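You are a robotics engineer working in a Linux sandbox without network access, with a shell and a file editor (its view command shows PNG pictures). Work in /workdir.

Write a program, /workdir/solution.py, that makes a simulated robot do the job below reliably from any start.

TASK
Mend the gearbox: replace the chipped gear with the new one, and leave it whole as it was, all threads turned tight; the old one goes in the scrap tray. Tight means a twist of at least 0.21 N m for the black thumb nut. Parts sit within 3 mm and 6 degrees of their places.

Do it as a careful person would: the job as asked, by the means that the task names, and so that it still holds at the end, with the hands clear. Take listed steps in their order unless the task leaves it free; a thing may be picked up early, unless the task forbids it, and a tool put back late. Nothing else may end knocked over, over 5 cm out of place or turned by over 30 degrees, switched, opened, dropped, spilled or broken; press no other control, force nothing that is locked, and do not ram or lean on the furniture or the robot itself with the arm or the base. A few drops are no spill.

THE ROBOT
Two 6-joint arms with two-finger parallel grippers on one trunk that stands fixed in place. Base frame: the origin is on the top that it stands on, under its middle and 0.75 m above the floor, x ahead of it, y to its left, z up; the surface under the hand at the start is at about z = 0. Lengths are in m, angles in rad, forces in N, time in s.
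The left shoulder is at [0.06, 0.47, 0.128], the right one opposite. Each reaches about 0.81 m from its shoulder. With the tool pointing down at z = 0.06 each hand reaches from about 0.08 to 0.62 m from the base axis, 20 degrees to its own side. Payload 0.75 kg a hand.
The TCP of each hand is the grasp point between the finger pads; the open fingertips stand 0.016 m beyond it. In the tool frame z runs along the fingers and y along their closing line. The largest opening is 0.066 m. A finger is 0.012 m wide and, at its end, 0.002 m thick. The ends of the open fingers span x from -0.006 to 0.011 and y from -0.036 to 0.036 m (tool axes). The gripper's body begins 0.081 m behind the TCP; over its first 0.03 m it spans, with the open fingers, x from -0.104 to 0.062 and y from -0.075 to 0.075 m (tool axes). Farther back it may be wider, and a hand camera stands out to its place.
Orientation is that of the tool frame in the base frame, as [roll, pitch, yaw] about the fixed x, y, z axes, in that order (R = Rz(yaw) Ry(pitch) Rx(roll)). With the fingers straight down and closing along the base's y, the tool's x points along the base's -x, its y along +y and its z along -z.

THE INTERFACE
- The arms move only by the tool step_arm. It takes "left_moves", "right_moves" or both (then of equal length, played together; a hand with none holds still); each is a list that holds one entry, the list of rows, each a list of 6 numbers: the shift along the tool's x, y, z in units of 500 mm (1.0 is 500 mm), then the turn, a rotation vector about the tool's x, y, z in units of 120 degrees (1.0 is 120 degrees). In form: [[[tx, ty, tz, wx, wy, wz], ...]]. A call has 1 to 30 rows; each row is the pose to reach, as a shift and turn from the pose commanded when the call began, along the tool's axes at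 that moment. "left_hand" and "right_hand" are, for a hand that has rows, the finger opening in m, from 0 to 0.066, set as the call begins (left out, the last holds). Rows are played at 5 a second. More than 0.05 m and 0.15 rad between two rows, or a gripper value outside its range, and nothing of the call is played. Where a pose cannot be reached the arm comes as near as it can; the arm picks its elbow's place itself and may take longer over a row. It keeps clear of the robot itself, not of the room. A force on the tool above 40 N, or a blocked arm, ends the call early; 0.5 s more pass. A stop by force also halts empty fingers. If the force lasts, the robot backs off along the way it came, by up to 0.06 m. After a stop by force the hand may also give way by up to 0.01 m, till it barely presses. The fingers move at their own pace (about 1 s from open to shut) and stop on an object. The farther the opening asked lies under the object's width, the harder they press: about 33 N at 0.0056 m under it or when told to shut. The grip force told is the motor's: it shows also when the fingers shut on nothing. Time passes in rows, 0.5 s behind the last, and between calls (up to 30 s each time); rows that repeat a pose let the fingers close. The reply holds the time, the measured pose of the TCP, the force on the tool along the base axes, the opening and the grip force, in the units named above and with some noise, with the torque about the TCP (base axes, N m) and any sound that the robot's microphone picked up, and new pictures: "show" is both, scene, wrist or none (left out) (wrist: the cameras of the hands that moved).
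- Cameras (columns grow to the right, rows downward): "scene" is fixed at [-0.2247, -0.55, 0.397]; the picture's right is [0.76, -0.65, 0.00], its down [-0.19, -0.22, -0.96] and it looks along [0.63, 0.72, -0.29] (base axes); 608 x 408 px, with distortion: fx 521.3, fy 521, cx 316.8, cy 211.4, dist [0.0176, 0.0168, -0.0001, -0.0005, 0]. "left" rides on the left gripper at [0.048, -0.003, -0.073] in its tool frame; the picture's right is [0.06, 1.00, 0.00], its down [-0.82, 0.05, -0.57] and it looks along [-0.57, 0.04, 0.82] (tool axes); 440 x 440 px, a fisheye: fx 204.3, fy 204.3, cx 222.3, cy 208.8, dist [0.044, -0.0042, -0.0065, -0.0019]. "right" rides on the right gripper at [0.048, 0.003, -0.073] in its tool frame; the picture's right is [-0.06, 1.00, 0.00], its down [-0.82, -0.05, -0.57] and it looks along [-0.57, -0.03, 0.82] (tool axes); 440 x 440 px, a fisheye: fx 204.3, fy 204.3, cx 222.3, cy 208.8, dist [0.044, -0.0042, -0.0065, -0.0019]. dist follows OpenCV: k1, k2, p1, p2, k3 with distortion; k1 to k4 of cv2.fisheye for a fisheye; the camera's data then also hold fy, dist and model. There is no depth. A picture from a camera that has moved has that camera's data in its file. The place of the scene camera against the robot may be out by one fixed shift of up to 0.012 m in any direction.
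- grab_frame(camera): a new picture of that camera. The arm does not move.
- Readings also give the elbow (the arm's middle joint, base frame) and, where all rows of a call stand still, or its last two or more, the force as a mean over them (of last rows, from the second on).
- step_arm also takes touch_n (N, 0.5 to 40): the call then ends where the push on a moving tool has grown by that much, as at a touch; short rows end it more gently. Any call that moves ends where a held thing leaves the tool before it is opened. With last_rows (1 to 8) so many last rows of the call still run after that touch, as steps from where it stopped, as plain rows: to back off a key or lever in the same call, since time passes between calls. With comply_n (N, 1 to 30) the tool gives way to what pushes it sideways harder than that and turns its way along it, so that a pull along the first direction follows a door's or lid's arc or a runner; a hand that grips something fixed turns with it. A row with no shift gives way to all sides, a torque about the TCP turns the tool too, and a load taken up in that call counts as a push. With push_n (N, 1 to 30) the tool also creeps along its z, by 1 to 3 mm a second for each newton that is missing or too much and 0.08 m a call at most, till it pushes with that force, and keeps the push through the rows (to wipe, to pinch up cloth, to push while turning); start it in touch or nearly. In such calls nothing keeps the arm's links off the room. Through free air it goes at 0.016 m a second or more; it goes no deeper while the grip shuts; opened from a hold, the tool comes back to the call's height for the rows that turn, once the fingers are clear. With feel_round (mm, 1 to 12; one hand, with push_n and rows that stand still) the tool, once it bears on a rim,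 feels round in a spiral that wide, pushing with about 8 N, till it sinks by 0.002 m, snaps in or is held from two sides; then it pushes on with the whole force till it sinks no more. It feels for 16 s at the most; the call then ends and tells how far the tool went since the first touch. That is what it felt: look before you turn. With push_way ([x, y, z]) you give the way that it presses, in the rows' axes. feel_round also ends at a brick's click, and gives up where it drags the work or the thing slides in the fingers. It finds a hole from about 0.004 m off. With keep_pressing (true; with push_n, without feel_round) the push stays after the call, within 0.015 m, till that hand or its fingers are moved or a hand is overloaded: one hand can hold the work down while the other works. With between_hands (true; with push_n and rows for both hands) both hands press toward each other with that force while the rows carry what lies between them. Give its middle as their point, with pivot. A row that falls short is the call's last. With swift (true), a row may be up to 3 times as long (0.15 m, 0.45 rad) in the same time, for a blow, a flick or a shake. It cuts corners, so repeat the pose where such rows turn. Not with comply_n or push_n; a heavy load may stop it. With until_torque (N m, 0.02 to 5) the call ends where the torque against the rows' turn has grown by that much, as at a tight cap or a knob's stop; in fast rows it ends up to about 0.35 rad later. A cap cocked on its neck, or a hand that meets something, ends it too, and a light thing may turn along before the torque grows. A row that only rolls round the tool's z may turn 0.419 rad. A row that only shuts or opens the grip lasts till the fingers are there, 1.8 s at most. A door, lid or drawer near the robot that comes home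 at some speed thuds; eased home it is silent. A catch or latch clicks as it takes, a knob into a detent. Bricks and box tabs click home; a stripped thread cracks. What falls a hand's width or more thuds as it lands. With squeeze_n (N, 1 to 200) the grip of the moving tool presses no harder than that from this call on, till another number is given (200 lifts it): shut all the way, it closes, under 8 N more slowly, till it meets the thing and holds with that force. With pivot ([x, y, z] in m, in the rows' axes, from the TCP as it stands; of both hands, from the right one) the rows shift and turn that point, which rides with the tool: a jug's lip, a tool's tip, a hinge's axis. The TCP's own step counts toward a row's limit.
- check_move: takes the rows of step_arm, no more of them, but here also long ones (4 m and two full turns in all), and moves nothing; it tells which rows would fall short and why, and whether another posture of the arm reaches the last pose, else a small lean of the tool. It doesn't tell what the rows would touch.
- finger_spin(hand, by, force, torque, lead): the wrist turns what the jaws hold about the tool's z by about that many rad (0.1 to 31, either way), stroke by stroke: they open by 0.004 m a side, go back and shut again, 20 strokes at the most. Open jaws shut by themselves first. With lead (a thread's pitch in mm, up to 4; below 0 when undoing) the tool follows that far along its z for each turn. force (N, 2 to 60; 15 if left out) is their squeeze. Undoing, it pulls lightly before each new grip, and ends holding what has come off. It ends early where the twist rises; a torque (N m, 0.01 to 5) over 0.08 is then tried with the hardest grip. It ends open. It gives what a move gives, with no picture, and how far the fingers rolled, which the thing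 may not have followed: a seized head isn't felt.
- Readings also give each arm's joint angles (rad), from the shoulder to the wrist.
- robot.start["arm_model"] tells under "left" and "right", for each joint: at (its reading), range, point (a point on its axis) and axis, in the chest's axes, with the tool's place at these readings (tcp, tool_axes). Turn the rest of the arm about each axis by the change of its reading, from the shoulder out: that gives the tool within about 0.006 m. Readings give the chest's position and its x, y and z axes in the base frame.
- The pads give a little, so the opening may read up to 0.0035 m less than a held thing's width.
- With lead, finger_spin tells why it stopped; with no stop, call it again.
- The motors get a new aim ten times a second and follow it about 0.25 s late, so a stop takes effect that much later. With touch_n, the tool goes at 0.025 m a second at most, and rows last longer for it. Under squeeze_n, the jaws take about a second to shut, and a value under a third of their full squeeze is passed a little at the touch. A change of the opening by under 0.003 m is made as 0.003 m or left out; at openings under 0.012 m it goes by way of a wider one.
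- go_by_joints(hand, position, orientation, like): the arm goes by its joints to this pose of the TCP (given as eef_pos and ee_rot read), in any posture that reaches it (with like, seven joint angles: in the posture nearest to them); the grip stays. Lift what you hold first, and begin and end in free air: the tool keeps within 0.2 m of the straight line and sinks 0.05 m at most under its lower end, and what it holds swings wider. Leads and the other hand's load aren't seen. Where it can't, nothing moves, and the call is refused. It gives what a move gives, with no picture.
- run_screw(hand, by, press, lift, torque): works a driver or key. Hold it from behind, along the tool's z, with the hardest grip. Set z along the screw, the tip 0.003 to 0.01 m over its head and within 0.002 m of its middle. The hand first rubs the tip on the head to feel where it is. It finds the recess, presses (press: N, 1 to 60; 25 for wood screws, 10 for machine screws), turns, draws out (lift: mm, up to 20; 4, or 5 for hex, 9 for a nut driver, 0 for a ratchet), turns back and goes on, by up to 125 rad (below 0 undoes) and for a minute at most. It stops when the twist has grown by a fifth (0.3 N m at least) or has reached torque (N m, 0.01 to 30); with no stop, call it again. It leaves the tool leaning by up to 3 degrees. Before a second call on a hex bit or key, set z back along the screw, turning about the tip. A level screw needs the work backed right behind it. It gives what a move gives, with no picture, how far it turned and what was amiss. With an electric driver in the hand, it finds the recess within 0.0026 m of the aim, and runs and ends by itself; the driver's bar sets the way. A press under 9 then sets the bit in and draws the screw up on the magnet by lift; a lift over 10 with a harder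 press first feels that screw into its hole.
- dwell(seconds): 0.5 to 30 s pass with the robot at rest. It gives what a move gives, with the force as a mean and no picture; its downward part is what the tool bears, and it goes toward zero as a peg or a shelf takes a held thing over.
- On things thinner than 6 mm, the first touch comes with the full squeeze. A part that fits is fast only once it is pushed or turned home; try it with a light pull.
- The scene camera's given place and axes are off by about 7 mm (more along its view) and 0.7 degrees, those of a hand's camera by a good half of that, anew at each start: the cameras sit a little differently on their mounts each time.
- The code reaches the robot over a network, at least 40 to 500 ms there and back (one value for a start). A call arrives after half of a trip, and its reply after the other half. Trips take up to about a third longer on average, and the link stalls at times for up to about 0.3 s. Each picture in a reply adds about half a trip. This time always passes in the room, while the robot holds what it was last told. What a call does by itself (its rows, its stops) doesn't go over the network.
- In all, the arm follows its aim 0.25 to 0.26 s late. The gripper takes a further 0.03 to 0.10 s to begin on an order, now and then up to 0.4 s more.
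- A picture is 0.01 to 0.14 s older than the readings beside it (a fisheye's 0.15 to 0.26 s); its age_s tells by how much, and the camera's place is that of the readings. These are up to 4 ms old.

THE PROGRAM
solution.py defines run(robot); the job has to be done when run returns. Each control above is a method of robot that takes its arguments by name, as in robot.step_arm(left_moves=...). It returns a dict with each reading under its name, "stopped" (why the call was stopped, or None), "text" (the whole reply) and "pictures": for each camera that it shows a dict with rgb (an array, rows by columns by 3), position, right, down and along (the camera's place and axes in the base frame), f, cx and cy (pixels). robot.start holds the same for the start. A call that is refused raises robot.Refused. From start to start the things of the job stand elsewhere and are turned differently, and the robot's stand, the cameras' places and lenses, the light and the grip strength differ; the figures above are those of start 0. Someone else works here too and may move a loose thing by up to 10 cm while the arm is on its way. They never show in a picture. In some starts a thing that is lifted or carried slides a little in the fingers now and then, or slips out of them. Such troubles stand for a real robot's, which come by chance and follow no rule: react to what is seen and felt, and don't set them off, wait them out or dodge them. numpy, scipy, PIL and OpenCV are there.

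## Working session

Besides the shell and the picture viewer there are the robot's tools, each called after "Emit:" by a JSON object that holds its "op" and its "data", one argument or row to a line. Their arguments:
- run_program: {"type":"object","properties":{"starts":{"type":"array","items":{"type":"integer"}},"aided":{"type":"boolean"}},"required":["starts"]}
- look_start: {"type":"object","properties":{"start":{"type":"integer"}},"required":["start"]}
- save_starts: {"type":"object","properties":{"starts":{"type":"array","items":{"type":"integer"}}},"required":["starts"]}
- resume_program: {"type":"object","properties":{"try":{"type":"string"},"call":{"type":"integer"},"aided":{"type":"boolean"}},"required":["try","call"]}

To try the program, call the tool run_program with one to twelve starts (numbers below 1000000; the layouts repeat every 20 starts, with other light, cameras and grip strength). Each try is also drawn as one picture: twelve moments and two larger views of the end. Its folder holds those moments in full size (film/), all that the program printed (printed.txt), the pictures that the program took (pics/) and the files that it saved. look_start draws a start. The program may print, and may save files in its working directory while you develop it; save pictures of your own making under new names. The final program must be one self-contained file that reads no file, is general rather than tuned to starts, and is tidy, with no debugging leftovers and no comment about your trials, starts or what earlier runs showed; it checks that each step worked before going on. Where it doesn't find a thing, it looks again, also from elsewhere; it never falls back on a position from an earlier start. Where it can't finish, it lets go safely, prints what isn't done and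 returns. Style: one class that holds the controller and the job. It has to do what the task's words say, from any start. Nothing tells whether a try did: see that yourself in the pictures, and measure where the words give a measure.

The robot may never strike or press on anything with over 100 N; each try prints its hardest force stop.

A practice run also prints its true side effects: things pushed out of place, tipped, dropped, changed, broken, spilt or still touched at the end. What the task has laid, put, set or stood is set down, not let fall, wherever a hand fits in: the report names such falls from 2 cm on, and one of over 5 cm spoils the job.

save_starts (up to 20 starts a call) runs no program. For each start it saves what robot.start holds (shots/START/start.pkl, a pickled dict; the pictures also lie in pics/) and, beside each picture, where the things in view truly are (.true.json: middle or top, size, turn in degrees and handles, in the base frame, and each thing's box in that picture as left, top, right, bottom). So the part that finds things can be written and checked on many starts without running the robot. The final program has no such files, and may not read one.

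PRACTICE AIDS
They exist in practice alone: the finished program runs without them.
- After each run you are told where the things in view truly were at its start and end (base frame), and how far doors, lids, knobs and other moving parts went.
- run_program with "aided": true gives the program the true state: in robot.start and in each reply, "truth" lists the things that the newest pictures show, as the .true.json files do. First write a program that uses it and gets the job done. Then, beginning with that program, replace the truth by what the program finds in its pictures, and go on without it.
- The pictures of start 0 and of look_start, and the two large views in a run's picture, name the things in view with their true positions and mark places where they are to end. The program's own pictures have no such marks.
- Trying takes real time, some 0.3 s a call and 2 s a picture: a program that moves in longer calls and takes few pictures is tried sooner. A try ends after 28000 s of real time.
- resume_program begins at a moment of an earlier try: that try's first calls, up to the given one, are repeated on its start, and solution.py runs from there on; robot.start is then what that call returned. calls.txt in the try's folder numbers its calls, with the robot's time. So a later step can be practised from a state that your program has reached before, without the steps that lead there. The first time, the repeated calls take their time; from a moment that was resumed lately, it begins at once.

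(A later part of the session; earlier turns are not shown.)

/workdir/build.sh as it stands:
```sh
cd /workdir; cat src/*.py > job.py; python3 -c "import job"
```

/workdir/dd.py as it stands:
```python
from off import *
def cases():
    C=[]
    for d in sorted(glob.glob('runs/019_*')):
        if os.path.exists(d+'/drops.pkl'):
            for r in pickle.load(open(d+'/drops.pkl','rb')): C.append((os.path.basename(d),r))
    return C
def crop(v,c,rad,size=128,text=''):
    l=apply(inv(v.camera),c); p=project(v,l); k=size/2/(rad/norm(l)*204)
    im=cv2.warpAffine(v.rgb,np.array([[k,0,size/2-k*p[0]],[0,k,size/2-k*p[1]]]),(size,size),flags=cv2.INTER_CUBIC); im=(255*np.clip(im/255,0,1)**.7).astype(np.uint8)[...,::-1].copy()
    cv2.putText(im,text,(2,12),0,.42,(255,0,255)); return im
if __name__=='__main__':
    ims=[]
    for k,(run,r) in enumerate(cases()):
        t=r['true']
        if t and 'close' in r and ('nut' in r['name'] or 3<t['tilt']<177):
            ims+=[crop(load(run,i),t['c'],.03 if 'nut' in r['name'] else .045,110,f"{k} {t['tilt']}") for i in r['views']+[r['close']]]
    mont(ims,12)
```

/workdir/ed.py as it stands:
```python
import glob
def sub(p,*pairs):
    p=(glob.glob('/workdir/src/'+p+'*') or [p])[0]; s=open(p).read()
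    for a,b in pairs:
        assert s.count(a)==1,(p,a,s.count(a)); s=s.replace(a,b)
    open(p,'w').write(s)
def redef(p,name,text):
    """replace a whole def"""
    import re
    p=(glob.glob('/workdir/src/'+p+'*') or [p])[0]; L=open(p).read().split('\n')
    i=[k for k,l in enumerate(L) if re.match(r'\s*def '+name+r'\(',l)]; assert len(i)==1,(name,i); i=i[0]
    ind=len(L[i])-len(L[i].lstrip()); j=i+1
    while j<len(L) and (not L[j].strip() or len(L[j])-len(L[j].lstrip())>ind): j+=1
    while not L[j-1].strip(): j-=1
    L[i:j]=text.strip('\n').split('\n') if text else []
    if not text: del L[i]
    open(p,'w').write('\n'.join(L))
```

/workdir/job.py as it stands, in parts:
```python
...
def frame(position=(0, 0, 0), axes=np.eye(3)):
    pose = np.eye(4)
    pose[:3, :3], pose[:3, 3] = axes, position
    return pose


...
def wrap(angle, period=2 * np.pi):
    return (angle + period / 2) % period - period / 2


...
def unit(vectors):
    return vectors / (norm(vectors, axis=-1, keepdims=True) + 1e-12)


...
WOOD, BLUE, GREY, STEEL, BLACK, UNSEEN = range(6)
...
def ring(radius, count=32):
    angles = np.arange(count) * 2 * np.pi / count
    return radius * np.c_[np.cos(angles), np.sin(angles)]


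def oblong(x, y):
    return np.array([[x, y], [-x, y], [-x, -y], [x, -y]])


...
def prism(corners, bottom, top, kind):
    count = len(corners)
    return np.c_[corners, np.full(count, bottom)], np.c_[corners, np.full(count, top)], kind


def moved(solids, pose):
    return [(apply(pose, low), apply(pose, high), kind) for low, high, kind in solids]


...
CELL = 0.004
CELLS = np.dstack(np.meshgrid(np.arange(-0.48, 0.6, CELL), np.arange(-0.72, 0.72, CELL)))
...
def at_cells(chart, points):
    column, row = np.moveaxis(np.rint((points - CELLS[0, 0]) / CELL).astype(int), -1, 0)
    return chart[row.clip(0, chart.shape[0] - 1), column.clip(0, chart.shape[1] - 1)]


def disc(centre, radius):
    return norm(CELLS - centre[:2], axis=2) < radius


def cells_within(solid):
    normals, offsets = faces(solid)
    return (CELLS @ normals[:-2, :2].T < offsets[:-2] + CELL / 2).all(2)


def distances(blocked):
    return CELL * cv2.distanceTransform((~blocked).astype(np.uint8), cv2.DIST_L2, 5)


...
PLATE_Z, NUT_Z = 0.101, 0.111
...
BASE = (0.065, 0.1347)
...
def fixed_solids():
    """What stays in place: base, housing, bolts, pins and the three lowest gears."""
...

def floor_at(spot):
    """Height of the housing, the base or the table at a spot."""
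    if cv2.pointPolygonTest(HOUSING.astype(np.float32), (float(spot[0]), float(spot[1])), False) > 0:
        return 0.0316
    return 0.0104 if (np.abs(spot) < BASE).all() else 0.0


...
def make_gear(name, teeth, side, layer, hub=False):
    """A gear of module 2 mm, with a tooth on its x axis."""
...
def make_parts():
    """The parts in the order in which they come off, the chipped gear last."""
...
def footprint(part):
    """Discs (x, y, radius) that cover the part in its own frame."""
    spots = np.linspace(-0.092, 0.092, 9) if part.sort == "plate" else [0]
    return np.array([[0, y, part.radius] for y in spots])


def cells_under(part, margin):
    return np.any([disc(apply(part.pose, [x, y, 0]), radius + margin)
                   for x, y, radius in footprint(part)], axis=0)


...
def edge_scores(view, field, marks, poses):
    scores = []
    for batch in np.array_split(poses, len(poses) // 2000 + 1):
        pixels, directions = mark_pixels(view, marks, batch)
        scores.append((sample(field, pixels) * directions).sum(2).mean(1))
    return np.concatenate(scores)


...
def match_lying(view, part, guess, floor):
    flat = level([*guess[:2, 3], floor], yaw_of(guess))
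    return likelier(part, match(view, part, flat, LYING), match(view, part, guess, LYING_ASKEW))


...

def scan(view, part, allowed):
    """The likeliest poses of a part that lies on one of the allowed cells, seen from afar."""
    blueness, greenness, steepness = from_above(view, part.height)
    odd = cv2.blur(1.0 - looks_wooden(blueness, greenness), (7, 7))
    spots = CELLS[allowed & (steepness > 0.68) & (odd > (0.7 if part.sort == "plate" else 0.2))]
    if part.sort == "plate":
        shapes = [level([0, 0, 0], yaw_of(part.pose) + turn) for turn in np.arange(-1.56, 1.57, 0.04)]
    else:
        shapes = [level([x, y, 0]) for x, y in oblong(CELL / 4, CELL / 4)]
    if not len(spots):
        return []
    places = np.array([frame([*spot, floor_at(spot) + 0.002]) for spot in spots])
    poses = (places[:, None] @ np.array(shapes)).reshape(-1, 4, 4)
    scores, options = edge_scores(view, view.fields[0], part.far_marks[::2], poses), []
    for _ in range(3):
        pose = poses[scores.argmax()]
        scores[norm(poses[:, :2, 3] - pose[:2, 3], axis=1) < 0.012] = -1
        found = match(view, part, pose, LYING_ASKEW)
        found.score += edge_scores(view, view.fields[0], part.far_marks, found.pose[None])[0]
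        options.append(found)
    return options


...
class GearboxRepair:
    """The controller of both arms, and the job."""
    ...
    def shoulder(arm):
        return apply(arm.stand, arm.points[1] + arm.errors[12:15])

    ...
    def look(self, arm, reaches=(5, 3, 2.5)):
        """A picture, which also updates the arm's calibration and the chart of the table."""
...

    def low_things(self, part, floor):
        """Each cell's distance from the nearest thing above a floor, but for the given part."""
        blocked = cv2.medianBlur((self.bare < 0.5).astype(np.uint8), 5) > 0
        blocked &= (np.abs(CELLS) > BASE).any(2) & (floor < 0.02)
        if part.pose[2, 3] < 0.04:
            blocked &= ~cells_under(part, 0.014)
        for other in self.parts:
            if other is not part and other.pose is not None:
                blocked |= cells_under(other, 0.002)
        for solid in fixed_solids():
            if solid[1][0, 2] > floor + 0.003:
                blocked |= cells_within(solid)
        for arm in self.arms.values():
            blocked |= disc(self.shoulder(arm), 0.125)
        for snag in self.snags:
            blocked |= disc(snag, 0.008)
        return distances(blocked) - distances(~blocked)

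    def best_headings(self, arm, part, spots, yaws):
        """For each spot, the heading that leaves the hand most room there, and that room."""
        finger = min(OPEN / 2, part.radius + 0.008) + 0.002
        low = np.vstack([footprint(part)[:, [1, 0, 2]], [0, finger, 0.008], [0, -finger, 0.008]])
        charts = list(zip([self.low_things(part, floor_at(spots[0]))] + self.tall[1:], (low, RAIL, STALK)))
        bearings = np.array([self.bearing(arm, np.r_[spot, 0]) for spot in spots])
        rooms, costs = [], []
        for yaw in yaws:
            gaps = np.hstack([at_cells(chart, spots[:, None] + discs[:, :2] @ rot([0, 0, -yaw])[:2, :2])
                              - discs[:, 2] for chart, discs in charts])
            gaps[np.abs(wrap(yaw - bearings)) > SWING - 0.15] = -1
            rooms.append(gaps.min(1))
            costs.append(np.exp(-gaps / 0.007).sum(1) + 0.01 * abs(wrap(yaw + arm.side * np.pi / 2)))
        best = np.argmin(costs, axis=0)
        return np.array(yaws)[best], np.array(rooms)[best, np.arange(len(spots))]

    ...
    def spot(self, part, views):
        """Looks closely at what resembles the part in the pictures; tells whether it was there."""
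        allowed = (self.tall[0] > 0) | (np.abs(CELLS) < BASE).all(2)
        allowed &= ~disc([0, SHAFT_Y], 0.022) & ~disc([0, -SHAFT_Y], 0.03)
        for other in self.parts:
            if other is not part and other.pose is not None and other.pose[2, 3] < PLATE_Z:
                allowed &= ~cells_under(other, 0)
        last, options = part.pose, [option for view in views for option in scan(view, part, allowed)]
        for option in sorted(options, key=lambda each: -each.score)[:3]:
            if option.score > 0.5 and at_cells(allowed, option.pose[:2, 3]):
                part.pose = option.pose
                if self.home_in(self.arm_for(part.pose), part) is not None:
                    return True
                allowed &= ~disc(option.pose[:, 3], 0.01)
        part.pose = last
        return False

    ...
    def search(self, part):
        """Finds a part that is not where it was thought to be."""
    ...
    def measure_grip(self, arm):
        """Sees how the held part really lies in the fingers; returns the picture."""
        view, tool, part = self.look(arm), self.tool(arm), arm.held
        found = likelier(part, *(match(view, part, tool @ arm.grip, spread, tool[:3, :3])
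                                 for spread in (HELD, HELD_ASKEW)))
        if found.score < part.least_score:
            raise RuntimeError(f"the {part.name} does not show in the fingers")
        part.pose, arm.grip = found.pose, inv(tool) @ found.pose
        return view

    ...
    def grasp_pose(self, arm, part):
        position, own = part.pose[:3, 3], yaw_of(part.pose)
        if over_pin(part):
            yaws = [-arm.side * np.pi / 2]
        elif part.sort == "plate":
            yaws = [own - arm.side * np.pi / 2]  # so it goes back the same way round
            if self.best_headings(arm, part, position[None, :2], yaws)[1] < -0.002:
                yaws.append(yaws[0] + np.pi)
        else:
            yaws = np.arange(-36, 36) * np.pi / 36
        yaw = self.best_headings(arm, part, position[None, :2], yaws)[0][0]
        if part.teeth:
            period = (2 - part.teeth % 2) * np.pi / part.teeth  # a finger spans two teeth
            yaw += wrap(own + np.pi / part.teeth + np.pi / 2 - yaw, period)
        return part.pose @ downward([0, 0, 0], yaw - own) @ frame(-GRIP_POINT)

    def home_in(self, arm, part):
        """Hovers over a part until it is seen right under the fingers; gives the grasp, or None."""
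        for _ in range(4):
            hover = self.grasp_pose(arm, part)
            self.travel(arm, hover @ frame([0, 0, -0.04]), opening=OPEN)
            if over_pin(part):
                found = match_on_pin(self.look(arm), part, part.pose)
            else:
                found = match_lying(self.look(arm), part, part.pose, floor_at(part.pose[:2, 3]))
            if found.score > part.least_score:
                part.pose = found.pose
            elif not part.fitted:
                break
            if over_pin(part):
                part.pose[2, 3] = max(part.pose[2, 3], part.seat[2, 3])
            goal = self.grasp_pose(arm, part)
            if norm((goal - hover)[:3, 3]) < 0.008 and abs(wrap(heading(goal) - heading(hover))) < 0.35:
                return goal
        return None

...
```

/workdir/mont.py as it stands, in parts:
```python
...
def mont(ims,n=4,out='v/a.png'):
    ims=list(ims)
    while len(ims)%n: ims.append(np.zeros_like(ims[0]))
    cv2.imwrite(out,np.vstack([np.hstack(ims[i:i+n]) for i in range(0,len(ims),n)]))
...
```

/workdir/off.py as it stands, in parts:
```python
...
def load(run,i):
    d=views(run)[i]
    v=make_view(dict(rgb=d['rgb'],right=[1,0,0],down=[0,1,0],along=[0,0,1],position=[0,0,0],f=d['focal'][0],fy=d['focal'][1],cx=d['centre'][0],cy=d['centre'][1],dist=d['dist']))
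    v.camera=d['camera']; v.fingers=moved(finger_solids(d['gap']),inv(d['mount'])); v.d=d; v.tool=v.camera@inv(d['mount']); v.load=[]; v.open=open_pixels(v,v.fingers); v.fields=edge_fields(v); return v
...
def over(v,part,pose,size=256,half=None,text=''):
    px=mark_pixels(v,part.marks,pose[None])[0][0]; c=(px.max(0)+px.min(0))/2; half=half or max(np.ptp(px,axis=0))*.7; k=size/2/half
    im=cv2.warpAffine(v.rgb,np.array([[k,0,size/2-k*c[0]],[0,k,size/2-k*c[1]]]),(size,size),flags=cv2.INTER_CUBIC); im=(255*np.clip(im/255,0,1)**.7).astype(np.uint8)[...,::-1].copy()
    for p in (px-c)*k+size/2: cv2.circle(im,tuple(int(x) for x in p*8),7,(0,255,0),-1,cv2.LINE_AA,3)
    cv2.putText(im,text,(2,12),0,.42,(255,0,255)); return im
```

```bash
cd /workdir && ls runs | tr '\n' ' '; echo; grep -H "Trying again" runs/01[2-8]*/printed.txt | sed 's/runs\///; s/\/printed.txt//' ; cat off.py show.py mont.py ev.sh lg.sh calls.py
```

```text
002_start19 003_start12 003_start2 003_start8 003_start9 004_start9 005_start9 006_start9 007_start9 008_start9 009_start9 010_start0 010_start1 010_start11 010_start15 010_start17 010_start2 010_start3 010_start4 010_start5 010_start6 010_start7 010_start8 011_start12 011_start7 012_start12 013_start0 013_start15 013_start3 013_start7 014_start0 015_start101 015_start102 015_start104 015_start106 015_start107 015_start108 015_start115 015_start9 016_start103 016_start105 016_start106 016_start110 016_start111 016_start112 016_start113 016_start114 016_start116 016_start117 016_start118 016_start119 017_start103 017_start113 017_start114 017_start200 017_start201 017_start202 017_start203 017_start204 017_start207 017_start208 018_start309 018_start315 019_start401 019_start402 019_start403 019_start404 019_start405 019_start407 019_start409 019_start412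 
013_start0:Trying again: the fingers missed the chipped gear.
013_start0:Trying again: the chipped gear is nowhere to be seen.
013_start0:Trying again: the chipped gear is nowhere to be seen.
013_start0:Trying again: the chipped gear is nowhere to be seen.
013_start0:Trying again: the chipped gear is nowhere to be seen.
013_start15:Trying again: the fingers missed the chipped gear.
013_start15:Trying again: the chipped gear is nowhere to be seen.
013_start15:Trying again: the fingers missed the chipped gear.
013_start15:Trying again: the chipped gear is nowhere to be seen.
013_start15:Trying again: the chipped gear is nowhere to be seen.
013_start3:Trying again: the fingers missed the chipped gear.
013_start3:Trying again: the chipped gear is nowhere to be seen.
013_start3:Trying again: the chipped gear is nowhere to be seen.
013_start3:Trying again: the chipped gear is nowhere to be seen.
013_start3:Trying again: the chipped gear is nowhere to be seen.
013_start7:Trying again: the chipped gear slipped out of the fingers.
013_start7:Trying again: the chipped gear is not where it was.
013_start7:Trying again: the chipped gear is not where it was.
013_start7:Trying again: the chipped gear is not where it was.
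013_start7:Trying again: the chipped gear is not where it was.
015_start102:Trying again: the left twenty-two-tooth gear slipped out of the fingers.
015_start102:Trying again: the nineteen-tooth gear slipped out of the fingers.
015_start102:Trying again: the bronze collar slipped out of the fingers.
015_start104:Trying again: the left twenty-two-tooth gear slipped out of the fingers.
015_start108:Trying again: the left hand does not come free.
015_start108:Trying again: the nineteen-tooth gear is not where it was.
015_start115:Trying again: the bronze collar is not where it was.
015_start9:Trying again: the left hand does not come free.
015_start9:Trying again: the left twenty-two-tooth gear is not where it was.
016_start103:Trying again: the fingers do not get down round the new gear.
016_start103:Trying again: the fingers do not get down round the new gear.
016_start103:Trying again: the fingers do not get down round the new gear.
016_start111:Trying again: something lies where the hub gear was to go.
016_start112:Trying again: the new gear slipped out of the fingers.
016_start112:Trying again: the nineteen-tooth gear slipped out of the fingers.
016_start113:Trying again: the fingers missed the chipped gear.
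016_start113:Trying again: the fingers missed the chipped gear.
016_start113:Trying again: the fingers missed the chipped gear.
016_start114:Trying again: the fingers missed the left thumb nut.
016_start114:Trying again: the fingers missed the left thumb nut.
016_start114:Trying again: the fingers missed the left thumb nut.
016_start116:Trying again: the right twenty-two-tooth gear slipped out of the fingers.
016_start116:Trying again: the hub gear is not where it was.
016_start117:Trying again: the hub gear is not where it was.
016_start119:Trying again: the right twenty-two-tooth gear slipped out of the fingers.
017_start103:Trying again: the end plate is not where it was.
017_start114:Trying again: the end plate slipped out of the fingers.
017_start114:Trying again: the right twenty-two-tooth gear slipped out of the fingers.
017_start203:Trying again: the right twenty-two-tooth gear slipped out of the fingers.
017_start203:Trying again: the end plate slipped out of the fingers.
017_start207:Trying again: the right thumb nut is not where it was.
017_start208:Trying again: the hub gear slipped out of the fingers.
017_start208:Trying again: the fingers do not get down round the nineteen-tooth gear.
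018_start309:Trying again: the left thumb nut does not show in the fingers.
018_start309:Trying again: the nineteen-tooth gear slipped out of the fingers.
018_start309:Trying again: the nineteen-tooth gear is nowhere to be seen.
018_start309:Trying again: the nineteen-tooth gear is nowhere to be seen.
018_start309:Trying again: the nineteen-tooth gear is nowhere to be seen.
018_start309:Trying again: the nineteen-tooth gear is nowhere to be seen.
018_start315:Trying again: the nineteen-tooth gear slipped out of the fingers.
"""offline helpers"""
from dev import *
from mont import mont
_c={}
def views(run):
    if run not in _c: _c[run]=pickle.load(open(sorted(glob.glob('/workdir/runs/'+run+('' if 'start' in run else '*')))[0]+'/views.pkl','rb'))
    return _c[run]
def load(run,i):
    d=views(run)[i]
    v=make_view(dict(rgb=d['rgb'],right=[1,0,0],down=[0,1,0],along=[0,0,1],position=[0,0,0],f=d['focal'][0],fy=d['focal'][1],cx=d['centre'][0],cy=d['centre'][1],dist=d['dist']))
    v.camera=d['camera']; v.fingers=moved(finger_solids(d['gap']),inv(d['mount'])); v.d=d; v.tool=v.camera@inv(d['mount']); v.load=[]; v.open=open_pixels(v,v.fingers); v.fields=edge_fields(v); return v
def rect(v,pose,half=.032,n=384):
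    g=(np.arange(n)-(n-1)/2)*2*half/n; P=np.dstack([*np.meshgrid(g,-g),np.zeros((n,n))])
    im=cv2.remap(v.rgb,project(v,apply(inv(v.camera)@pose,P)).astype(np.float32),None,cv2.INTER_CUBIC)
    return (255*np.clip(im/255,0,1)**.6).astype(np.uint8)[...,::-1].copy()
def truth(v,name,near=None,g=None):
    nm='black thumb nut' if 'nut' in name else name.replace('left ','').replace('right ',''); g=v.d.get('g') if g is None else g
    c=[t for t in v.d['truth'] or [] if t['name']==nm and 'centre' in t]
    if not c: return None
    t=dict(min(c,key=lambda t:0 if near is None else norm(np.array(t['centre'])-g-near))); t['c']=np.array(t['centre'])-g; return t
def over(v,part,pose,size=256,half=None,text=''):
    px=mark_pixels(v,part.marks,pose[None])[0][0]; c=(px.max(0)+px.min(0))/2; half=half or max(np.ptp(px,axis=0))*.7; k=size/2/half
    im=cv2.warpAffine(v.rgb,np.array([[k,0,size/2-k*c[0]],[0,k,size/2-k*c[1]]]),(size,size),flags=cv2.INTER_CUBIC); im=(255*np.clip(im/255,0,1)**.7).astype(np.uint8)[...,::-1].copy()
    for p in (px-c)*k+size/2: cv2.circle(im,tuple(int(x) for x in p*8),7,(0,255,0),-1,cv2.LINE_AA,3)
    cv2.putText(im,text,(2,12),0,.42,(255,0,255)); return im
"""show.py run idx... [crop=x,y,w,h] [z=2] [n=4]"""
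import sys,glob,pickle,cv2,numpy as np
from mont import mont
o=dict(a.split('=') for a in sys.argv[2:] if '=' in a); ix=[int(a) for a in sys.argv[2:] if '=' not in a]
d=sorted(glob.glob('runs/'+sys.argv[1]+'*'))[0]; V=pickle.load(open(d+'/views.pkl','rb')); x,y,w,h=map(int,o.get('crop','110,60,220,180').split(',')); z=float(o.get('z',2))
def f(i):
    im=cv2.resize(V[i]['rgb'][y:y+h,x:x+w,::-1],None,fx=z,fy=z,interpolation=cv2.INTER_CUBIC); cv2.putText(im,f"{i%len(V)}/{V[i]['n']}",(3,14),0,.5,(0,255,0)); return im
mont([f(i) for i in ix],int(o.get('n',4)))
import cv2,numpy as np,sys,glob
def mont(ims,n=4,out='v/a.png'):
    ims=list(ims)
    while len(ims)%n: ims.append(np.zeros_like(ims[0]))
    cv2.imwrite(out,np.vstack([np.hstack(ims[i:i+n]) for i in range(0,len(ims),n)]))
if __name__=='__main__': mont([cv2.imread(f) for f in sys.argv[1:]])
for d in $(ls -d /workdir/runs/$1*); do echo "== $(basename $d) $(tail -1 $d/log.txt | cut -c1-12) sinkfail $(grep -c 'sink=0' $d/log.txt) tight $(grep tighten= $d/log.txt | sed 's/.*tighten=\([01]\).*, \(.*\)]/\1:\2/' | tr '\n' ' ')"; sed 's/  */ /g; s/\[ /[/g' $d/log.txt | grep -E "XXX|!!|Error|File" | grep -v "torque grew" | sed 's/; the commanded.*//; s/(the readings.*//' | cut -c1-${2:-130}; done
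sed 's/  */ /g; s/\[ /[/g; s/ \]/]/g' $(ls -d /workdir/runs/$1* | head -1)/log.txt | cut -c1-${2:-170}
"""calls.py run a b [statefile]: per-call point positions"""
import sys
from dev import *
d=sorted(glob.glob('runs/'+sys.argv[1]+('' if 'start' in sys.argv[1] else '*')))[0]; a,b=int(sys.argv[2]),int(sys.argv[3]); L=pickle.load(open(d+'/log.pkl','rb')); V=pickle.load(open(d+'/views.pkl','rb'))
S=sorted((pickle.load(open(f,'rb')) for f in glob.glob(d+'/state_*')),key=lambda s:s['n0']); n0=S[-1]['n0']-len(L); st=[s for s in S if s['n0']>=b][0]
for i in range(a,b+1):
    n,k,r=L[i-1-n0]
    if n!='step_arm': continue
    h='left' if 'left_moves' in k else 'right'; arm=st['arms'][h]; q=np.array(r[h+'_joint angles'])[JOINTS]
    q=(q+joints_for(arm,frame(r[h+'_eef_pos'],Rotation.from_euler('xyz',r[h+'_ee_rot']).as_matrix()),q))/2; t=chain(arm,q,arm.errors)[0]
    v=[v for v in V if v['n']<=i][-1:]; p=v[0]['grip'][:3,3] if v and v[0]['held'] else [0,0,TIP]
    rows=np.array(k[h+'_moves'][0]); last=rows[-1]*np.repeat([500,2094],3)
    print(' '.join(' '.join(map(str,(i,len(rows),last,{a:b for a,b in k.items() if 'moves' not in a and a!='push_way'} or '','->',apply(t,p)*1e3,'dq',np.rint((q-q0)*1e3).astype(int) if 'q0' in dir() else '','F',r[h+'_wrist_force'],r[h+'_ft_torque'][2],round(r[h+'_finger_gap']*1e3,1)))).replace('[ ','[').split())); q0=q
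```

```bash
cd /workdir && ls runs/018_start309 runs/018_start309/pics | head -60; cat runs/018_start309/printed.txt; head -5 runs/018_start309/calls.txt
```

```text
runs/018_start309:
calls.txt
film
film.png
pics
printed.txt
solution.py

runs/018_start309/pics:
000_left.json
000_left.png
000_right.json
000_right.png
000_scene.json
000_scene.png
005_right.json
005_right.png
009_right.json
009_right.png
013_right.json
013_right.png
016_right.json
016_right.png
020_right.json
020_right.png
024_right.json
024_right.png
028_right.json
028_right.png
031_right.json
031_right.png
035_right.json
035_right.png
039_right.json
039_right.png
043_right.json
043_right.png
047_right.json
047_right.png
050_right.json
050_right.png
054_right.json
054_right.png
058_right.json
058_right.png
063_left.json
063_left.png
067_left.json
067_left.png
071_left.json
071_left.png
074_left.json
074_left.png
078_left.json
078_left.png
082_left.json
082_left.png
085_left.json
085_left.png
089_left.json
Trying again: the left thumb nut does not show in the fingers.
Trying again: the nineteen-tooth gear slipped out of the fingers.
Trying again: the nineteen-tooth gear is nowhere to be seen.
Trying again: the nineteen-tooth gear is nowhere to be seen.
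Trying again: the nineteen-tooth gear is nowhere to be seen.
Trying again: the nineteen-tooth gear is nowhere to be seen.
Stopped: the nineteen-tooth gear is nowhere to be seen. Not done: put on the nineteen-tooth gear, put on the hub gear, put on the bronze collar, put on the end plate, put on the right thumb nut, put on the left thumb nut
1 4.0 s step_arm
2 7.9 s step_arm
3 9.1 s dwell
4 9.2 s grab_frame
5 13.1 s step_arm
```

```bash
cd /workdir && ls runs/018_start309/pics/*.png | sed 's/.*\///' | tr '\n' ' ' | cut -c 400-1000; python -c "
from mont import *
import glob
F=sorted(glob.glob('runs/018_start309/pics/*_left.png'))
F=[f for f in F if 120<int(f.split('/')[-1][:3])<215]
print(F)
ims=[]
for f in F[:8]:
    im=cv2.imread(f); im=(255*(im/255)**.7).astype('uint8'); im=cv2.resize(im[80:260,110:330],None,fx=1.5,fy=1.5,interpolation=cv2.INTER_CUBIC); cv2.putText(im,f.split('/')[-1],(3,14),0,.5,(0,255,0)); ims.append(im)
mont(ims,4)"
```

```text
eft.png 107_left.png 110_left.png 114_left.png 118_left.png 122_left.png 168_left.png 173_left.png 181_left.png 187_right.png 232_right.png 235_right.png 243_right.png 249_left.png 256_left.png 260_left.png 268_left.png 271_left.png 279_left.png 282_left.png 291_left.png 295_left.png 302_left.png 306_left.png 316_left.png 319_left.png 327_left.png 330_left.png 338_left.png 342_left.png 349_left.png 352_left.png 361_left.png 364_left.png 375_left.png 379_left.png 387_left.png 391_right.png 401_right.png 404_right.png 407_right.png 415_right.png 420_left.png 428_left.png 432_left.png 445_left.png
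['runs/018_start309/pics/122_left.png', 'runs/018_start309/pics/168_left.png', 'runs/018_start309/pics/173_left.png', 'runs/018_start309/pics/181_left.png']
```

View /workdir/v/a.png

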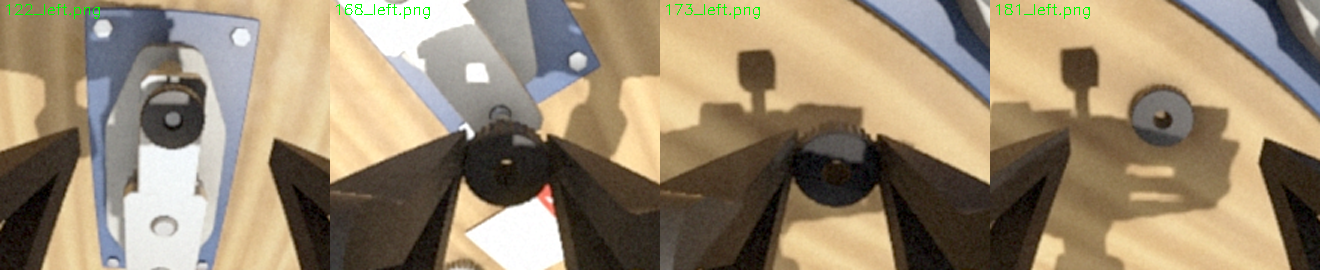

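```bash
cd /workdir && python - <<'E'
import glob,re,numpy as np,collections
S=collections.defaultdict(list)
for f in glob.glob('runs/01[5-7]*/log.txt'):
    L=[l for l in open(f) if ' match ' in l]
    by=collections.defaultdict(list)
    for l in L:
        m=re.search(r'match (\d+) (.{1,12}?) (-?\d\.\d\d) at',l)
        if m: by[(int(m[1]),m[2],'grip' in l)].append(float(m[3]))
    for (v,n,g),s in by.items(): S[(n.replace('right thumb ','nut').replace('left thumb n','nut'),g)].append((max(s),f[5:-8],v))
for k in sorted(S):
    s=sorted(S[k]); print(k,len(s),np.percentile([x[0] for x in s],[0,2,10,50]).round(2),s[:3] if k[1] else '')
E
```

```text
('bronze colla', False) 124 [0.12 0.26 0.49 0.79] 
('bronze colla', True) 114 [0.62 0.64 0.68 0.77] [(0.62, '017_start103', 94), (0.63, '015_start9', 97), (0.64, '015_start104', 95)]
('chipped gear', False) 111 [0.   0.02 0.19 0.47] 
('chipped gear', True) 96 [0.43 0.44 0.49 0.55] [(0.43, '016_start111', 71), (0.43, '017_start113', 69), (0.44, '015_start115', 64)]
('end plate', False) 115 [0.15 0.58 0.71 0.85] 
('end plate', True) 111 [0.55 0.58 0.63 0.73] [(0.55, '016_start106', 45), (0.58, '017_start201', 42), (0.58, '017_start201', 102)]
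('fixed gear', False) 31 [0.41 0.42 0.44 0.54] 
('hub gear', False) 119 [0.03 0.42 0.53 0.62] 
('hub gear', True) 113 [0.45 0.49 0.52 0.57] [(0.45, '015_start102', 96), (0.47, '016_start111', 95), (0.49, '016_start111', 49)]
('left twenty-', False) 114 [0.08 0.46 0.55 0.66] 
('left twenty-', True) 111 [0.49 0.52 0.57 0.64] [(0.49, '017_start201', 85), (0.5, '017_start208', 60), (0.52, '017_start202', 56)]
('new gear', False) 127 [0.09 0.33 0.42 0.62] 
('new gear', True) 58 [0.55 0.57 0.62 0.68] [(0.55, '016_start111', 79), (0.56, '015_start101', 78), (0.61, '016_start111', 78)]
('nineteen-too', False) 121 [0.02 0.4  0.53 0.66] 
('nineteen-too', True) 111 [0.54 0.55 0.61 0.68] [(0.54, '016_start106', 91), (0.54, '017_start202', 87), (0.55, '016_start113', 54)]
('nut', False) 230 [0.03 0.6  0.64 0.74] 
('nut', True) 229 [0.47 0.52 0.56 0.67] [(0.47, '016_start106', 37), (0.49, '015_start102', 120), (0.49, '016_start105', 110)]
('right twenty', False) 123 [0.33 0.41 0.53 0.65] 
('right twenty', True) 116 [0.52 0.53 0.59 0.68] [(0.52, '017_start201', 81), (0.53, '016_start106', 65), (0.53, '016_start106', 83)]
```

```bash
cd /workdir; python - <<'E'
from dd import *
import collections
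by=collections.defaultdict(list)
for k,(run,r) in enumerate(cases()):
    t=r['true']; n=r['name'].replace('left ','').replace('right ','')
    by[n].append(f"{k}:"+(f"z{t['c'][2]*1e3:.0f}/t{t['tilt']:.0f}/d{norm(t['c'][:2]-r['last'][:2,3])*100:.0f}" if t else '-'))
for n,l in by.items(): print(n,' '.join(l))
E
```

```text
thumb nut 0:z8/t180/d12 1:- 9:z18/t180/d4 10:z8/t180/d8 12:z8/t0/d20 13:z8/t0/d6 22:z8/t180/d9 24:z-735/t90/d282 25:z8/t180/d15 29:z8/t180/d7 30:z14/t90/d27 38:z12/t158/d6 39:z14/t90/d23 49:z8/t0/d20 50:z14/t90/d4
end plate 2:- 11:z106/t0/d0 14:z11/t174/d10 26:- 31:- 40:z21/t180/d3 51:-
bronze collar 3:- 15:z6/t0/d5 27:- 32:- 41:z16/t0/d0 52:z6/t180/d8
hub gear 4:- 16:z13/t0/d19 21:z13/t0/d17 28:- 33:- 42:z13/t0/d17 47:z13/t0/d3 53:z13/t0/d9
nineteen-tooth gear 5:- 17:z-729/t90/d481 34:- 43:z7/t180/d21 54:z13/t22/d2
twenty-two-tooth gear 6:- 7:- 18:z25/t5/d4 19:z23/t5/d7 35:- 44:z39/t0/d1 45:z7/t180/d6 55:z12/t165/d8
chipped gear 8:- 20:z7/t180/d7 36:- 46:z7/t0/d2
new gear 23:z7/t0/d2 37:- 48:z7/t180/d17
```

```bash
cd /workdir && cp -r src src_v2 && python - <<'E'
from ed import *
redef('20','cells_within','''
def relief(solids):
    """Chart of the solids' heights, each painted over those before it."""
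    heights = np.zeros(CELLS.shape[:2])
    for _, high, _ in solids:
        corners = np.rint((high[:, :2] - CELLS[0, 0]) / CELL * 16).astype(np.int32)
        cv2.fillConvexPoly(heights, corners, high[:, 2].mean(), shift=4)
    return heights
''')
redef('30','floor_at','')
sub('30',('''def scan(view, part, allowed):
    """The likeliest''','''def resting(part, poses, heights):
    """Level poses let down onto a chart of heights, where they come to lie flat or to lean."""
    rim = np.vstack([ring(radius - 0.002, 24) + [x, y] for x, y, radius in footprint(part)[::2]])
    under = at_cells(heights, rim @ poses[:, :2, :2].transpose(0, 2, 1) + poses[:, None, :2, 3])
    slopes = 1.5 * under @ np.linalg.pinv(rim).T
    slopes[(under - slopes @ rim.T).max(1) > under.max(1) - 0.001] = 0
    leans = np.tile(np.eye(4), (len(poses), 1, 1))
    leans[:, :3, :3] = Rotation.from_rotvec(np.arctan(slopes) @ [[0, -1, 0], [1, 0, 0]]).as_matrix()
    leans[:, 2, 3] = (under - slopes @ rim.T).max(1)
    return poses @ leans


def scan(view, part, allowed, heights):
    """The likeliest'''),
('''    places = np.array([frame([*spot, floor_at(spot) + 0.002]) for spot in spots])
    poses = (places[:, None] @ np.array(shapes)).reshape(-1, 4, 4)
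''','''    places = np.array([frame([*spot, 0.002]) for spot in spots])
    poses = resting(part, (places[:, None] @ np.array(shapes)).reshape(-1, 4, 4), heights)
'''))
redef('60','low_things','''
    def heights_without(self, part):
        """Chart of the heights of the tray, the gearbox and all other parts."""
        solids = moved([prism(oblong(0.055, 0.07), 0, 0.028, UNSEEN),
                        prism(oblong(0.048, 0.063), 0, 0, UNSEEN)], self.tray) + fixed_solids()
        others = [other for other in self.parts if other is not part and other.pose is not None]
        for other in sorted(others, key=lambda each: each.pose[2, 3]):
            solids += moved(other.solids, other.pose)
        return relief(solids)

    def low_things(self, part, pose):
        """Each cell's distance from the nearest thing that stands above the part's underside."""
        blocked = cv2.medianBlur((self.bare < 0.5).astype(np.uint8), 5) > 0
        blocked &= (np.abs(CELLS) > BASE).any(2) & (pose[2, 3] < 0.02)
        if part.pose[2, 3] < 0.04:
            blocked &= ~cells_under(part, 0.014)
        underside = pose[2, 3] - (CELLS - pose[:2, 3]) @ pose[:2, 2]
        blocked |= self.heights_without(part) > underside.clip(0) + 0.003
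        for arm in self.arms.values():
            blocked |= disc(self.shoulder(arm), 0.125)
        for snag in self.snags:
            blocked |= disc(snag, 0.008)
        return distances(blocked) - distances(~blocked)
''')
sub('60',('def best_headings(self, arm, part, spots, yaws):','def best_headings(self, arm, part, spots, yaws, pose=np.eye(4)):'),
('self.low_things(part, floor_at(spots[0]))','self.low_things(part, pose)'),
('''            costs.append(np.exp(-gaps / 0.007).sum(1) + 0.01 * abs(wrap(yaw + arm.side * np.pi / 2)))
''','''            slope = abs(pose[:2, 2] @ [-np.sin(yaw), np.cos(yaw)])
            costs.append(np.exp(-gaps / 0.007).sum(1) + 4 * slope ** 2
                         + 0.01 * abs(wrap(yaw + arm.side * np.pi / 2)))
'''))
sub('70',('position[None, :2], yaws)[1]','position[None, :2], yaws, part.pose)[1]'),
('position[None, :2], yaws)[0][0]','position[None, :2], yaws, part.pose)[0][0]'),
('''                found = match_lying(self.look(arm), part, part.pose, floor_at(part.pose[:2, 3]))
''','''                floor = at_cells(self.heights_without(part), part.pose[:2, 3])
                found = match_lying(self.look(arm), part, part.pose, floor)
'''))
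sub('65',('''            if other is not part and other.pose is not None and other.pose[2, 3] < PLATE_Z:
                allowed &= ~cells_under(other, 0)
        last, options = part.pose, [option for view in views for option in scan(view, part, allowed)]
''','''            if other is not part and other.pose is not None and "plate" not in (part.sort, other.sort):
                allowed &= ~disc(other.pose[:, 3], 0.01)
        last, heights = part.pose, self.heights_without(part)
        options = [option for view in views for option in scan(view, part, allowed, heights)]
'''),
('''        if found.score < part.least_score:
            raise RuntimeError(f"the {part.name} does not show in the fingers")''','''        if found.score < 0.7 * part.least_score:
            raise RuntimeError(f"the {part.name} does not show in the fingers")'''))
E
./build.sh; grep -n "floor_at\|cells_within" job.py; cat > a22.py <<'E'
"""offline: far search on deliberate drops"""
from dd import *
import sys
def state(run,r):
    s=Dev.__new__(Dev); s.__dict__.update(pickle.load(open(sorted(glob.glob(f'runs/{run}/state_*'))[-1],'rb')))
    F=make_parts()+[make_gear('new gear',25,-1,1),make_gear('fixed gear',19,1,1)]
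    for p,f,(n,pose,fit) in zip(s.parts,F,r['parts']): vars(p).update(vars(f)); p.pose,p.fitted=pose,fit
    return s,[p for p in s.parts if p.name==r['name']][0]
if __name__=='__main__':
  ims=[]
  for k,(run,r) in enumerate(cases()):
    if sys.argv[1:] and str(k) not in sys.argv[1:]: continue
    t=r['true']
    if t and t['c'][2]<0: continue
    s,p=state(run,r); out=[]; t0=time.time()
    for i in r['views']:
        v=load(run,i); got=[]
        s.home_in=lambda arm,part:got.append(part.pose.copy())
        sc=job.scan; O=[]
        job.scan=lambda *a:(O.extend(sc(*a)),O)[1]
        GearboxRepair.spot(s,p,[v]); job.scan=sc
        O.sort(key=lambda o:-o.score)
        out.append(' '.join('%.2f'%o.score+('*' if t and norm(o.pose[:2,3]-t['c'][:2])<.01 else '') for o in O))
        if O: ims.append(over(v,p,O[0].pose,100,text=f'{k} {O[0].score:.2f}'))
    print(k,p.name[-12:],t and (int(t['c'][2]*1e3),int(t['tilt'])),' | '.join(out),'%.0fs'%(time.time()-t0))
  mont(ims,15)
E
python a22.py
```

```text
0 ft thumb nut (8, 180) 1.58 1.56 1.23* | 1.52 1.29 1.15* | 1.57 1.55 1.55 2s
1 ht thumb nut None 1.48 1.20 1.15 | 1.54 1.50 1.16 | 1.45 1.21 1.15 2s
2 end plate None 1.39 1.35 1.35 | 1.39 1.38 1.23 | 1.49 1.47 1.47 11s
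3 ronze collar None 1.45 1.38 0.83 | 1.20 1.08 0.64 | 1.23 1.09 0.94 2s
4 hub gear None 0.67 0.62 0.60 | 0.89 0.80 0.75 | 1.07 0.91 0.74 4s
5 n-tooth gear None 1.57 1.56 1.56 | 1.57 1.57 1.56 | 1.51 1.49 0.60 3s
6 o-tooth gear None 1.55 0.88 0.54 | 0.88 0.59 0.56 | 1.35 0.76 0.53 3s
7 o-tooth gear None 0.85 0.72 0.68 | 0.80 0.78 0.72 | 1.58 1.57 0.52 3s
8 chipped gear None 1.55 1.54 1.17 | 0.88 0.87 0.76 | 1.46 1.36 0.51 3s
9 ft thumb nut (18, 180) 1.53 1.53 1.53 | 1.53 1.53 1.53 | 1.56 1.55 1.55 2s
10 ht thumb nut (8, 180) 1.53 1.52 1.51 | 1.45 1.29* 1.18 | 1.55 1.55 1.02* 2s
11 end plate (106, 0) 1.40 1.38 1.15 | 1.55 1.53 1.43 | 1.17 0.83 0.71 12s
12 ft thumb nut (8, 0) 1.57 1.52 1.50 | 1.54 1.50 1.35 | 1.56 1.56 1.50 2s
13 ht thumb nut (8, 0) 1.48 1.48 1.48 | 1.55 1.48 1.48 | 1.58 1.55 1.54 2s
14 end plate (11, 174) 1.39 1.34 1.20* | 1.32 0.92 0.77 | 1.19 0.98 0.83 12s
15 ronze collar (6, 0) 1.39 1.14* 1.00 | 1.56 1.55 1.38* | 1.23* 1.09 0.95 2s
16 hub gear (13, 0) 1.14 0.74 0.57* | 1.00 0.48* 0.39 | 0.65 0.49 0.43 4s
18 o-tooth gear (25, 5) 1.58 1.54 1.34 | 1.61 1.17 0.43 | 1.56 1.52 0.43 3s
19 o-tooth gear (23, 5) 1.58 1.57 1.54 | 1.58 1.32 0.45 | 1.53 0.59* 0.43 3s
20 chipped gear (7, 180) 0.83 0.82 0.81 | 1.00 0.99 0.51 | 1.56 1.56 1.56 3s
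21 hub gear (13, 0) 0.61* 0.53 0.49 | 1.07 0.47* 0.39 | 1.03 0.76 0.44 4s
22 ht thumb nut (8, 180) 1.56 1.44 1.38 | 1.58 1.55 1.11* | 1.52 1.47 1.26 2s
23 new gear (7, 0) 0.86 0.68* 0.44 | 0.71* 0.64 0.44 | 1.57 0.74* 0.49 3s
25 ht thumb nut (8, 180) 1.47 1.43 1.26 | 1.57 1.57 1.56 | 1.53 1.50 0.94* 2s
26 end plate None 1.38 1.38 1.35 | 1.38 1.28 0.64 | 1.23 0.77 0.77 11s
27 ronze collar None 1.10 0.66 0.57 | 1.25 1.08 0.68 | 1.32 1.07 0.61 2s
28 hub gear None 0.78 0.71 0.52 | 1.02 0.84 0.83 | 0.95 0.84 0.48 5s
29 ft thumb nut (8, 180) 1.33* 1.25 1.17 | 1.54 1.41 1.21* | 1.53 1.50 1.33* 2s
30 ht thumb nut (14, 90) 1.48 1.47 1.45 | 1.58 1.58 1.49 | 1.52 1.51 1.50 2s
31 end plate None 1.41 1.31 1.28 | 1.23 0.93 0.72 | 1.24 1.00 0.82 11s
32 ronze collar None 1.39 0.94 0.63 | 1.45 1.01 0.70 | 1.24 1.23 1.05 2s
33 hub gear None 0.92 0.71 0.39 | 0.80 0.79 0.40 | 1.11 0.98 0.82 4s
34 n-tooth gear None 1.57 1.49 1.36 | 1.56 1.34 0.93 | 1.54 1.54 1.44 3s
35 o-tooth gear None 1.44 1.23 0.77 | 1.33 1.25 0.50 | 1.54 1.54 1.26 3s
36 chipped gear None 1.47 0.66 0.49 | 1.17 0.96 0.57 | 0.89 0.83 0.81 3s
37 new gear None 0.85 0.77 0.57 | 0.89 0.80 0.62 | 0.81 0.40 0.27 3s
38 ft thumb nut (12, 158) 1.38 1.34 1.21 | 1.50 1.49 1.42 | 1.55 1.26 1.22 2s
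39 ht thumb nut (14, 90) 1.55 1.51 1.26 | 1.54 1.50 1.24 | 1.47 1.40 1.18 2s
40 end plate (21, 180) 1.35* 1.27 1.21 | 1.30* 1.10 0.75 | 1.47 1.30* 1.23 11s
41 ronze collar (16, 0) 1.54 1.24* 0.92 | 1.56 1.34* 0.92 | 1.55 1.54 1.45 2s
42 hub gear (13, 0) 0.83 0.81 0.32 | 0.93 0.83 0.58* | 0.93 0.91 0.90 4s
43 n-tooth gear (7, 180) 1.57 1.54 1.43 | 1.58 1.57 1.53 | 1.45 0.36 0.34 3s
44 o-tooth gear (39, 0) 1.56 1.54 1.31 | 1.56 1.56 1.55 | 1.55 1.52 1.29 3s
45 o-tooth gear (7, 180) 0.82 0.81 0.78* | 1.06 0.82* 0.45 | 1.56 1.55 0.68* 3s
46 chipped gear (7, 0) 0.77 0.54* 0.43 | 1.21 0.97 0.54 | 1.55 1.55 0.53 3s
47 hub gear (13, 0) 0.60* 0.50 0.41 | 0.87 0.68* 0.39 | 0.62* 0.54* 0.42 4s
48 new gear (7, 180) 1.54 0.50* 0.38 | 1.60 1.34 0.43* | 1.52 0.51 0.43 3s
49 ft thumb nut (8, 0) 1.44 1.25 1.11* | 1.55 1.53 1.53 | 1.58 1.58 1.42 2s
50 ht thumb nut (14, 90) 1.47 0.77 0.75 | 1.55 1.39 1.23 | 1.56 1.52 1.51 2s
51 end plate None 1.37 0.85 0.43 | 1.40 0.57 0.46 | 1.47 1.35 1.27 10s
52 ronze collar (6, 180) 1.26* 0.76 0.70 | 1.55 1.54 1.36* | 1.19* 1.14 0.84 2s
53 hub gear (13, 0) 1.11 0.95 0.73* | 0.88 0.88* 0.83 | 1.09 0.97 0.68* 4s
54 n-tooth gear (13, 22) 1.40 0.73* 0.54 | 0.79* 0.67 0.24 | 1.39 0.61 0.56* 3s
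55 o-tooth gear (12, 165) 1.58 1.26 1.19 | 0.82 0.82 0.80 | 1.58 1.55 1.52 3s
```

```bash
cd /workdir && python - <<'E'
from ed import *
sub('30',('''    scores, options = edge_scores(view, view.fields[0], part.far_marks[::2], poses), []
''','''    scores, options = edge_scores(view, view.fields[0], part.far_marks[::2], poses), []
    facing = (unit(view.camera[:3, 3] - poses[:, :3, 3]) * poses[:, :3, 2]).sum(1)
    scores[(facing < 0.55) | (poses[:, 2, 2] < 0.82) | (poses[:, 2, 3] > 0.045)] = -1
'''))
E
./build.sh; python a22.py | grep -v None
```

```text
0 ft thumb nut (8, 180) 1.23* 0.51 0.48 | 1.15* 0.82 0.53 | 0.98* 0.50 0.49 2s
9 ft thumb nut (18, 180) 1.14* 0.59 0.50 | 1.09* 0.96 0.56 | 1.06* 0.52 0.48 2s
10 ht thumb nut (8, 180) 1.20* 0.74 0.53 | 1.29* 0.82 0.71 | 1.02* 0.86 0.54 2s
11 end plate (106, 0) 0.42 0.41 0.33 | 0.50 0.47 0.36 | 0.39 0.36 0.32 11s
12 ft thumb nut (8, 0) 0.64 0.56 0.55 | 1.03* 0.88 0.58 | 1.09* 0.57 0.53 2s
13 ht thumb nut (8, 0) 1.27* 1.24* 0.58 | 1.34* 0.57 0.56 | 1.23* 0.78 0.71 2s
14 end plate (11, 174) 1.20* 0.62 0.49 | 1.22* 0.55 0.49 | 1.22* 0.98 0.44 11s
15 ronze collar (6, 0) 1.00 0.73 0.72 | 1.04 0.99 0.77 | 1.23* 1.09 0.95 2s
16 hub gear (13, 0) 0.57* 0.52 0.41 | 0.48* 0.40 0.39 | 0.49 0.43 0.40 4s
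18 o-tooth gear (25, 5) 0.55* 0.43 0.43 | 0.57* 0.46 0.43 | 0.58* 0.43 0.38 3s
19 o-tooth gear (23, 5) 0.64* 0.62 0.44 | 0.46 0.45 0.29 | 0.59* 0.45* 0.43 3s
20 chipped gear (7, 180) 0.66 0.41 0.19 | 0.51 0.39 0.33 | 0.59 0.40 0.35 3s
21 hub gear (13, 0) 0.61* 0.53 0.49 | 0.47* 0.41 0.39 | 0.51 0.44 0.41 4s
22 ht thumb nut (8, 180) 0.79 0.59 0.59 | 1.11* 0.68 0.64 | 0.91* 0.80 0.77 2s
23 new gear (7, 0) 0.68* 0.44 0.37 | 0.71* 0.64 0.44 | 0.74* 0.49 0.47 3s
25 ht thumb nut (8, 180) 1.01* 0.60 0.53 | 1.01* 0.55 0.55 | 0.94* 0.81 0.54 2s
29 ft thumb nut (8, 180) 1.33* 0.60 0.54 | 1.21* 0.58 0.49 | 1.33* 0.87 0.57 2s
30 ht thumb nut (14, 90) 0.63 0.58 0.54 | 0.97 0.59 0.55 | 0.89 0.56 0.55 2s
38 ft thumb nut (12, 158) 0.86* 0.71 0.53 | 0.95* 0.53 0.39 | 0.90* 0.52 0.52 2s
39 ht thumb nut (14, 90) 0.63 0.56 0.51 | 0.57 0.56 0.55 | 0.54 0.37 0.36 2s
40 end plate (21, 180) 1.35* 0.57 0.51 | 1.30* 0.49 0.44 | 1.30* 1.13* 0.45 11s
41 ronze collar (16, 0) 1.24* 0.92 0.88 | 1.34* 0.92 0.75 | 1.31* 0.74 0.72 2s
42 hub gear (13, 0) 0.47 0.36 0.32 | 0.58* 0.33 0.32 | 0.46 0.34 0.32 4s
43 n-tooth gear (7, 180) 0.48 0.39* 0.39 | 0.46 0.42 0.42 | 0.36 0.34 0.33 3s
44 o-tooth gear (39, 0) 0.44 0.42 0.35 | 0.45 0.42 0.33 | 0.41 0.40 0.39 3s
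45 o-tooth gear (7, 180) 0.78* 0.44 0.43 | 0.82* 0.45 0.42 | 0.68* 0.44 0.43 3s
46 chipped gear (7, 0) 0.54* 0.43 0.40 | 0.54 0.36 0.22 | 0.53 0.39 0.30 3s
47 hub gear (13, 0) 0.60* 0.50 0.41 | 0.68* 0.39 0.32 | 0.62* 0.54* 0.42 4s
48 new gear (7, 180) 0.50* 0.45 0.38 | 0.43* 0.41 0.35 | 0.51 0.43 0.35 3s
49 ft thumb nut (8, 0) 1.11* 0.51 0.50 | 0.80 0.53 0.37 | 1.03* 0.57 0.54 2s
50 ht thumb nut (14, 90) 0.58 0.55 0.55 | 1.02 0.59 0.52 | 1.17 0.54 0.51 2s
52 ronze collar (6, 180) 1.26* 0.76 0.70 | 0.67 0.64 0.51 | 1.19* 0.84 0.73 2s
53 hub gear (13, 0) 0.73* 0.54 0.28 | 0.88* 0.41 0.36 | 0.68* 0.67* 0.51 4s
54 n-tooth gear (13, 22) 0.73* 0.54 0.35 | 0.79* 0.45 0.24 | 0.61 0.56* 0.48 3s
55 o-tooth gear (12, 165) 0.55 0.41 0.40 | 0.63 0.48 0.45 | 0.56* 0.48 0.40 3s
```

```bash
cd /workdir && python - <<'E'
from dd import *
C=cases(); ims=[]
for k in (16,20,43,44,55,42,46,48):
    run,r=C[k]
    ims+=[crop(load(run,i),r['true']['c'],.045,140,f"{k} {r['true']['c'][:2]*1e3}") for i in r['views']]
mont(ims,9)
E
```

```text
(no output)
```

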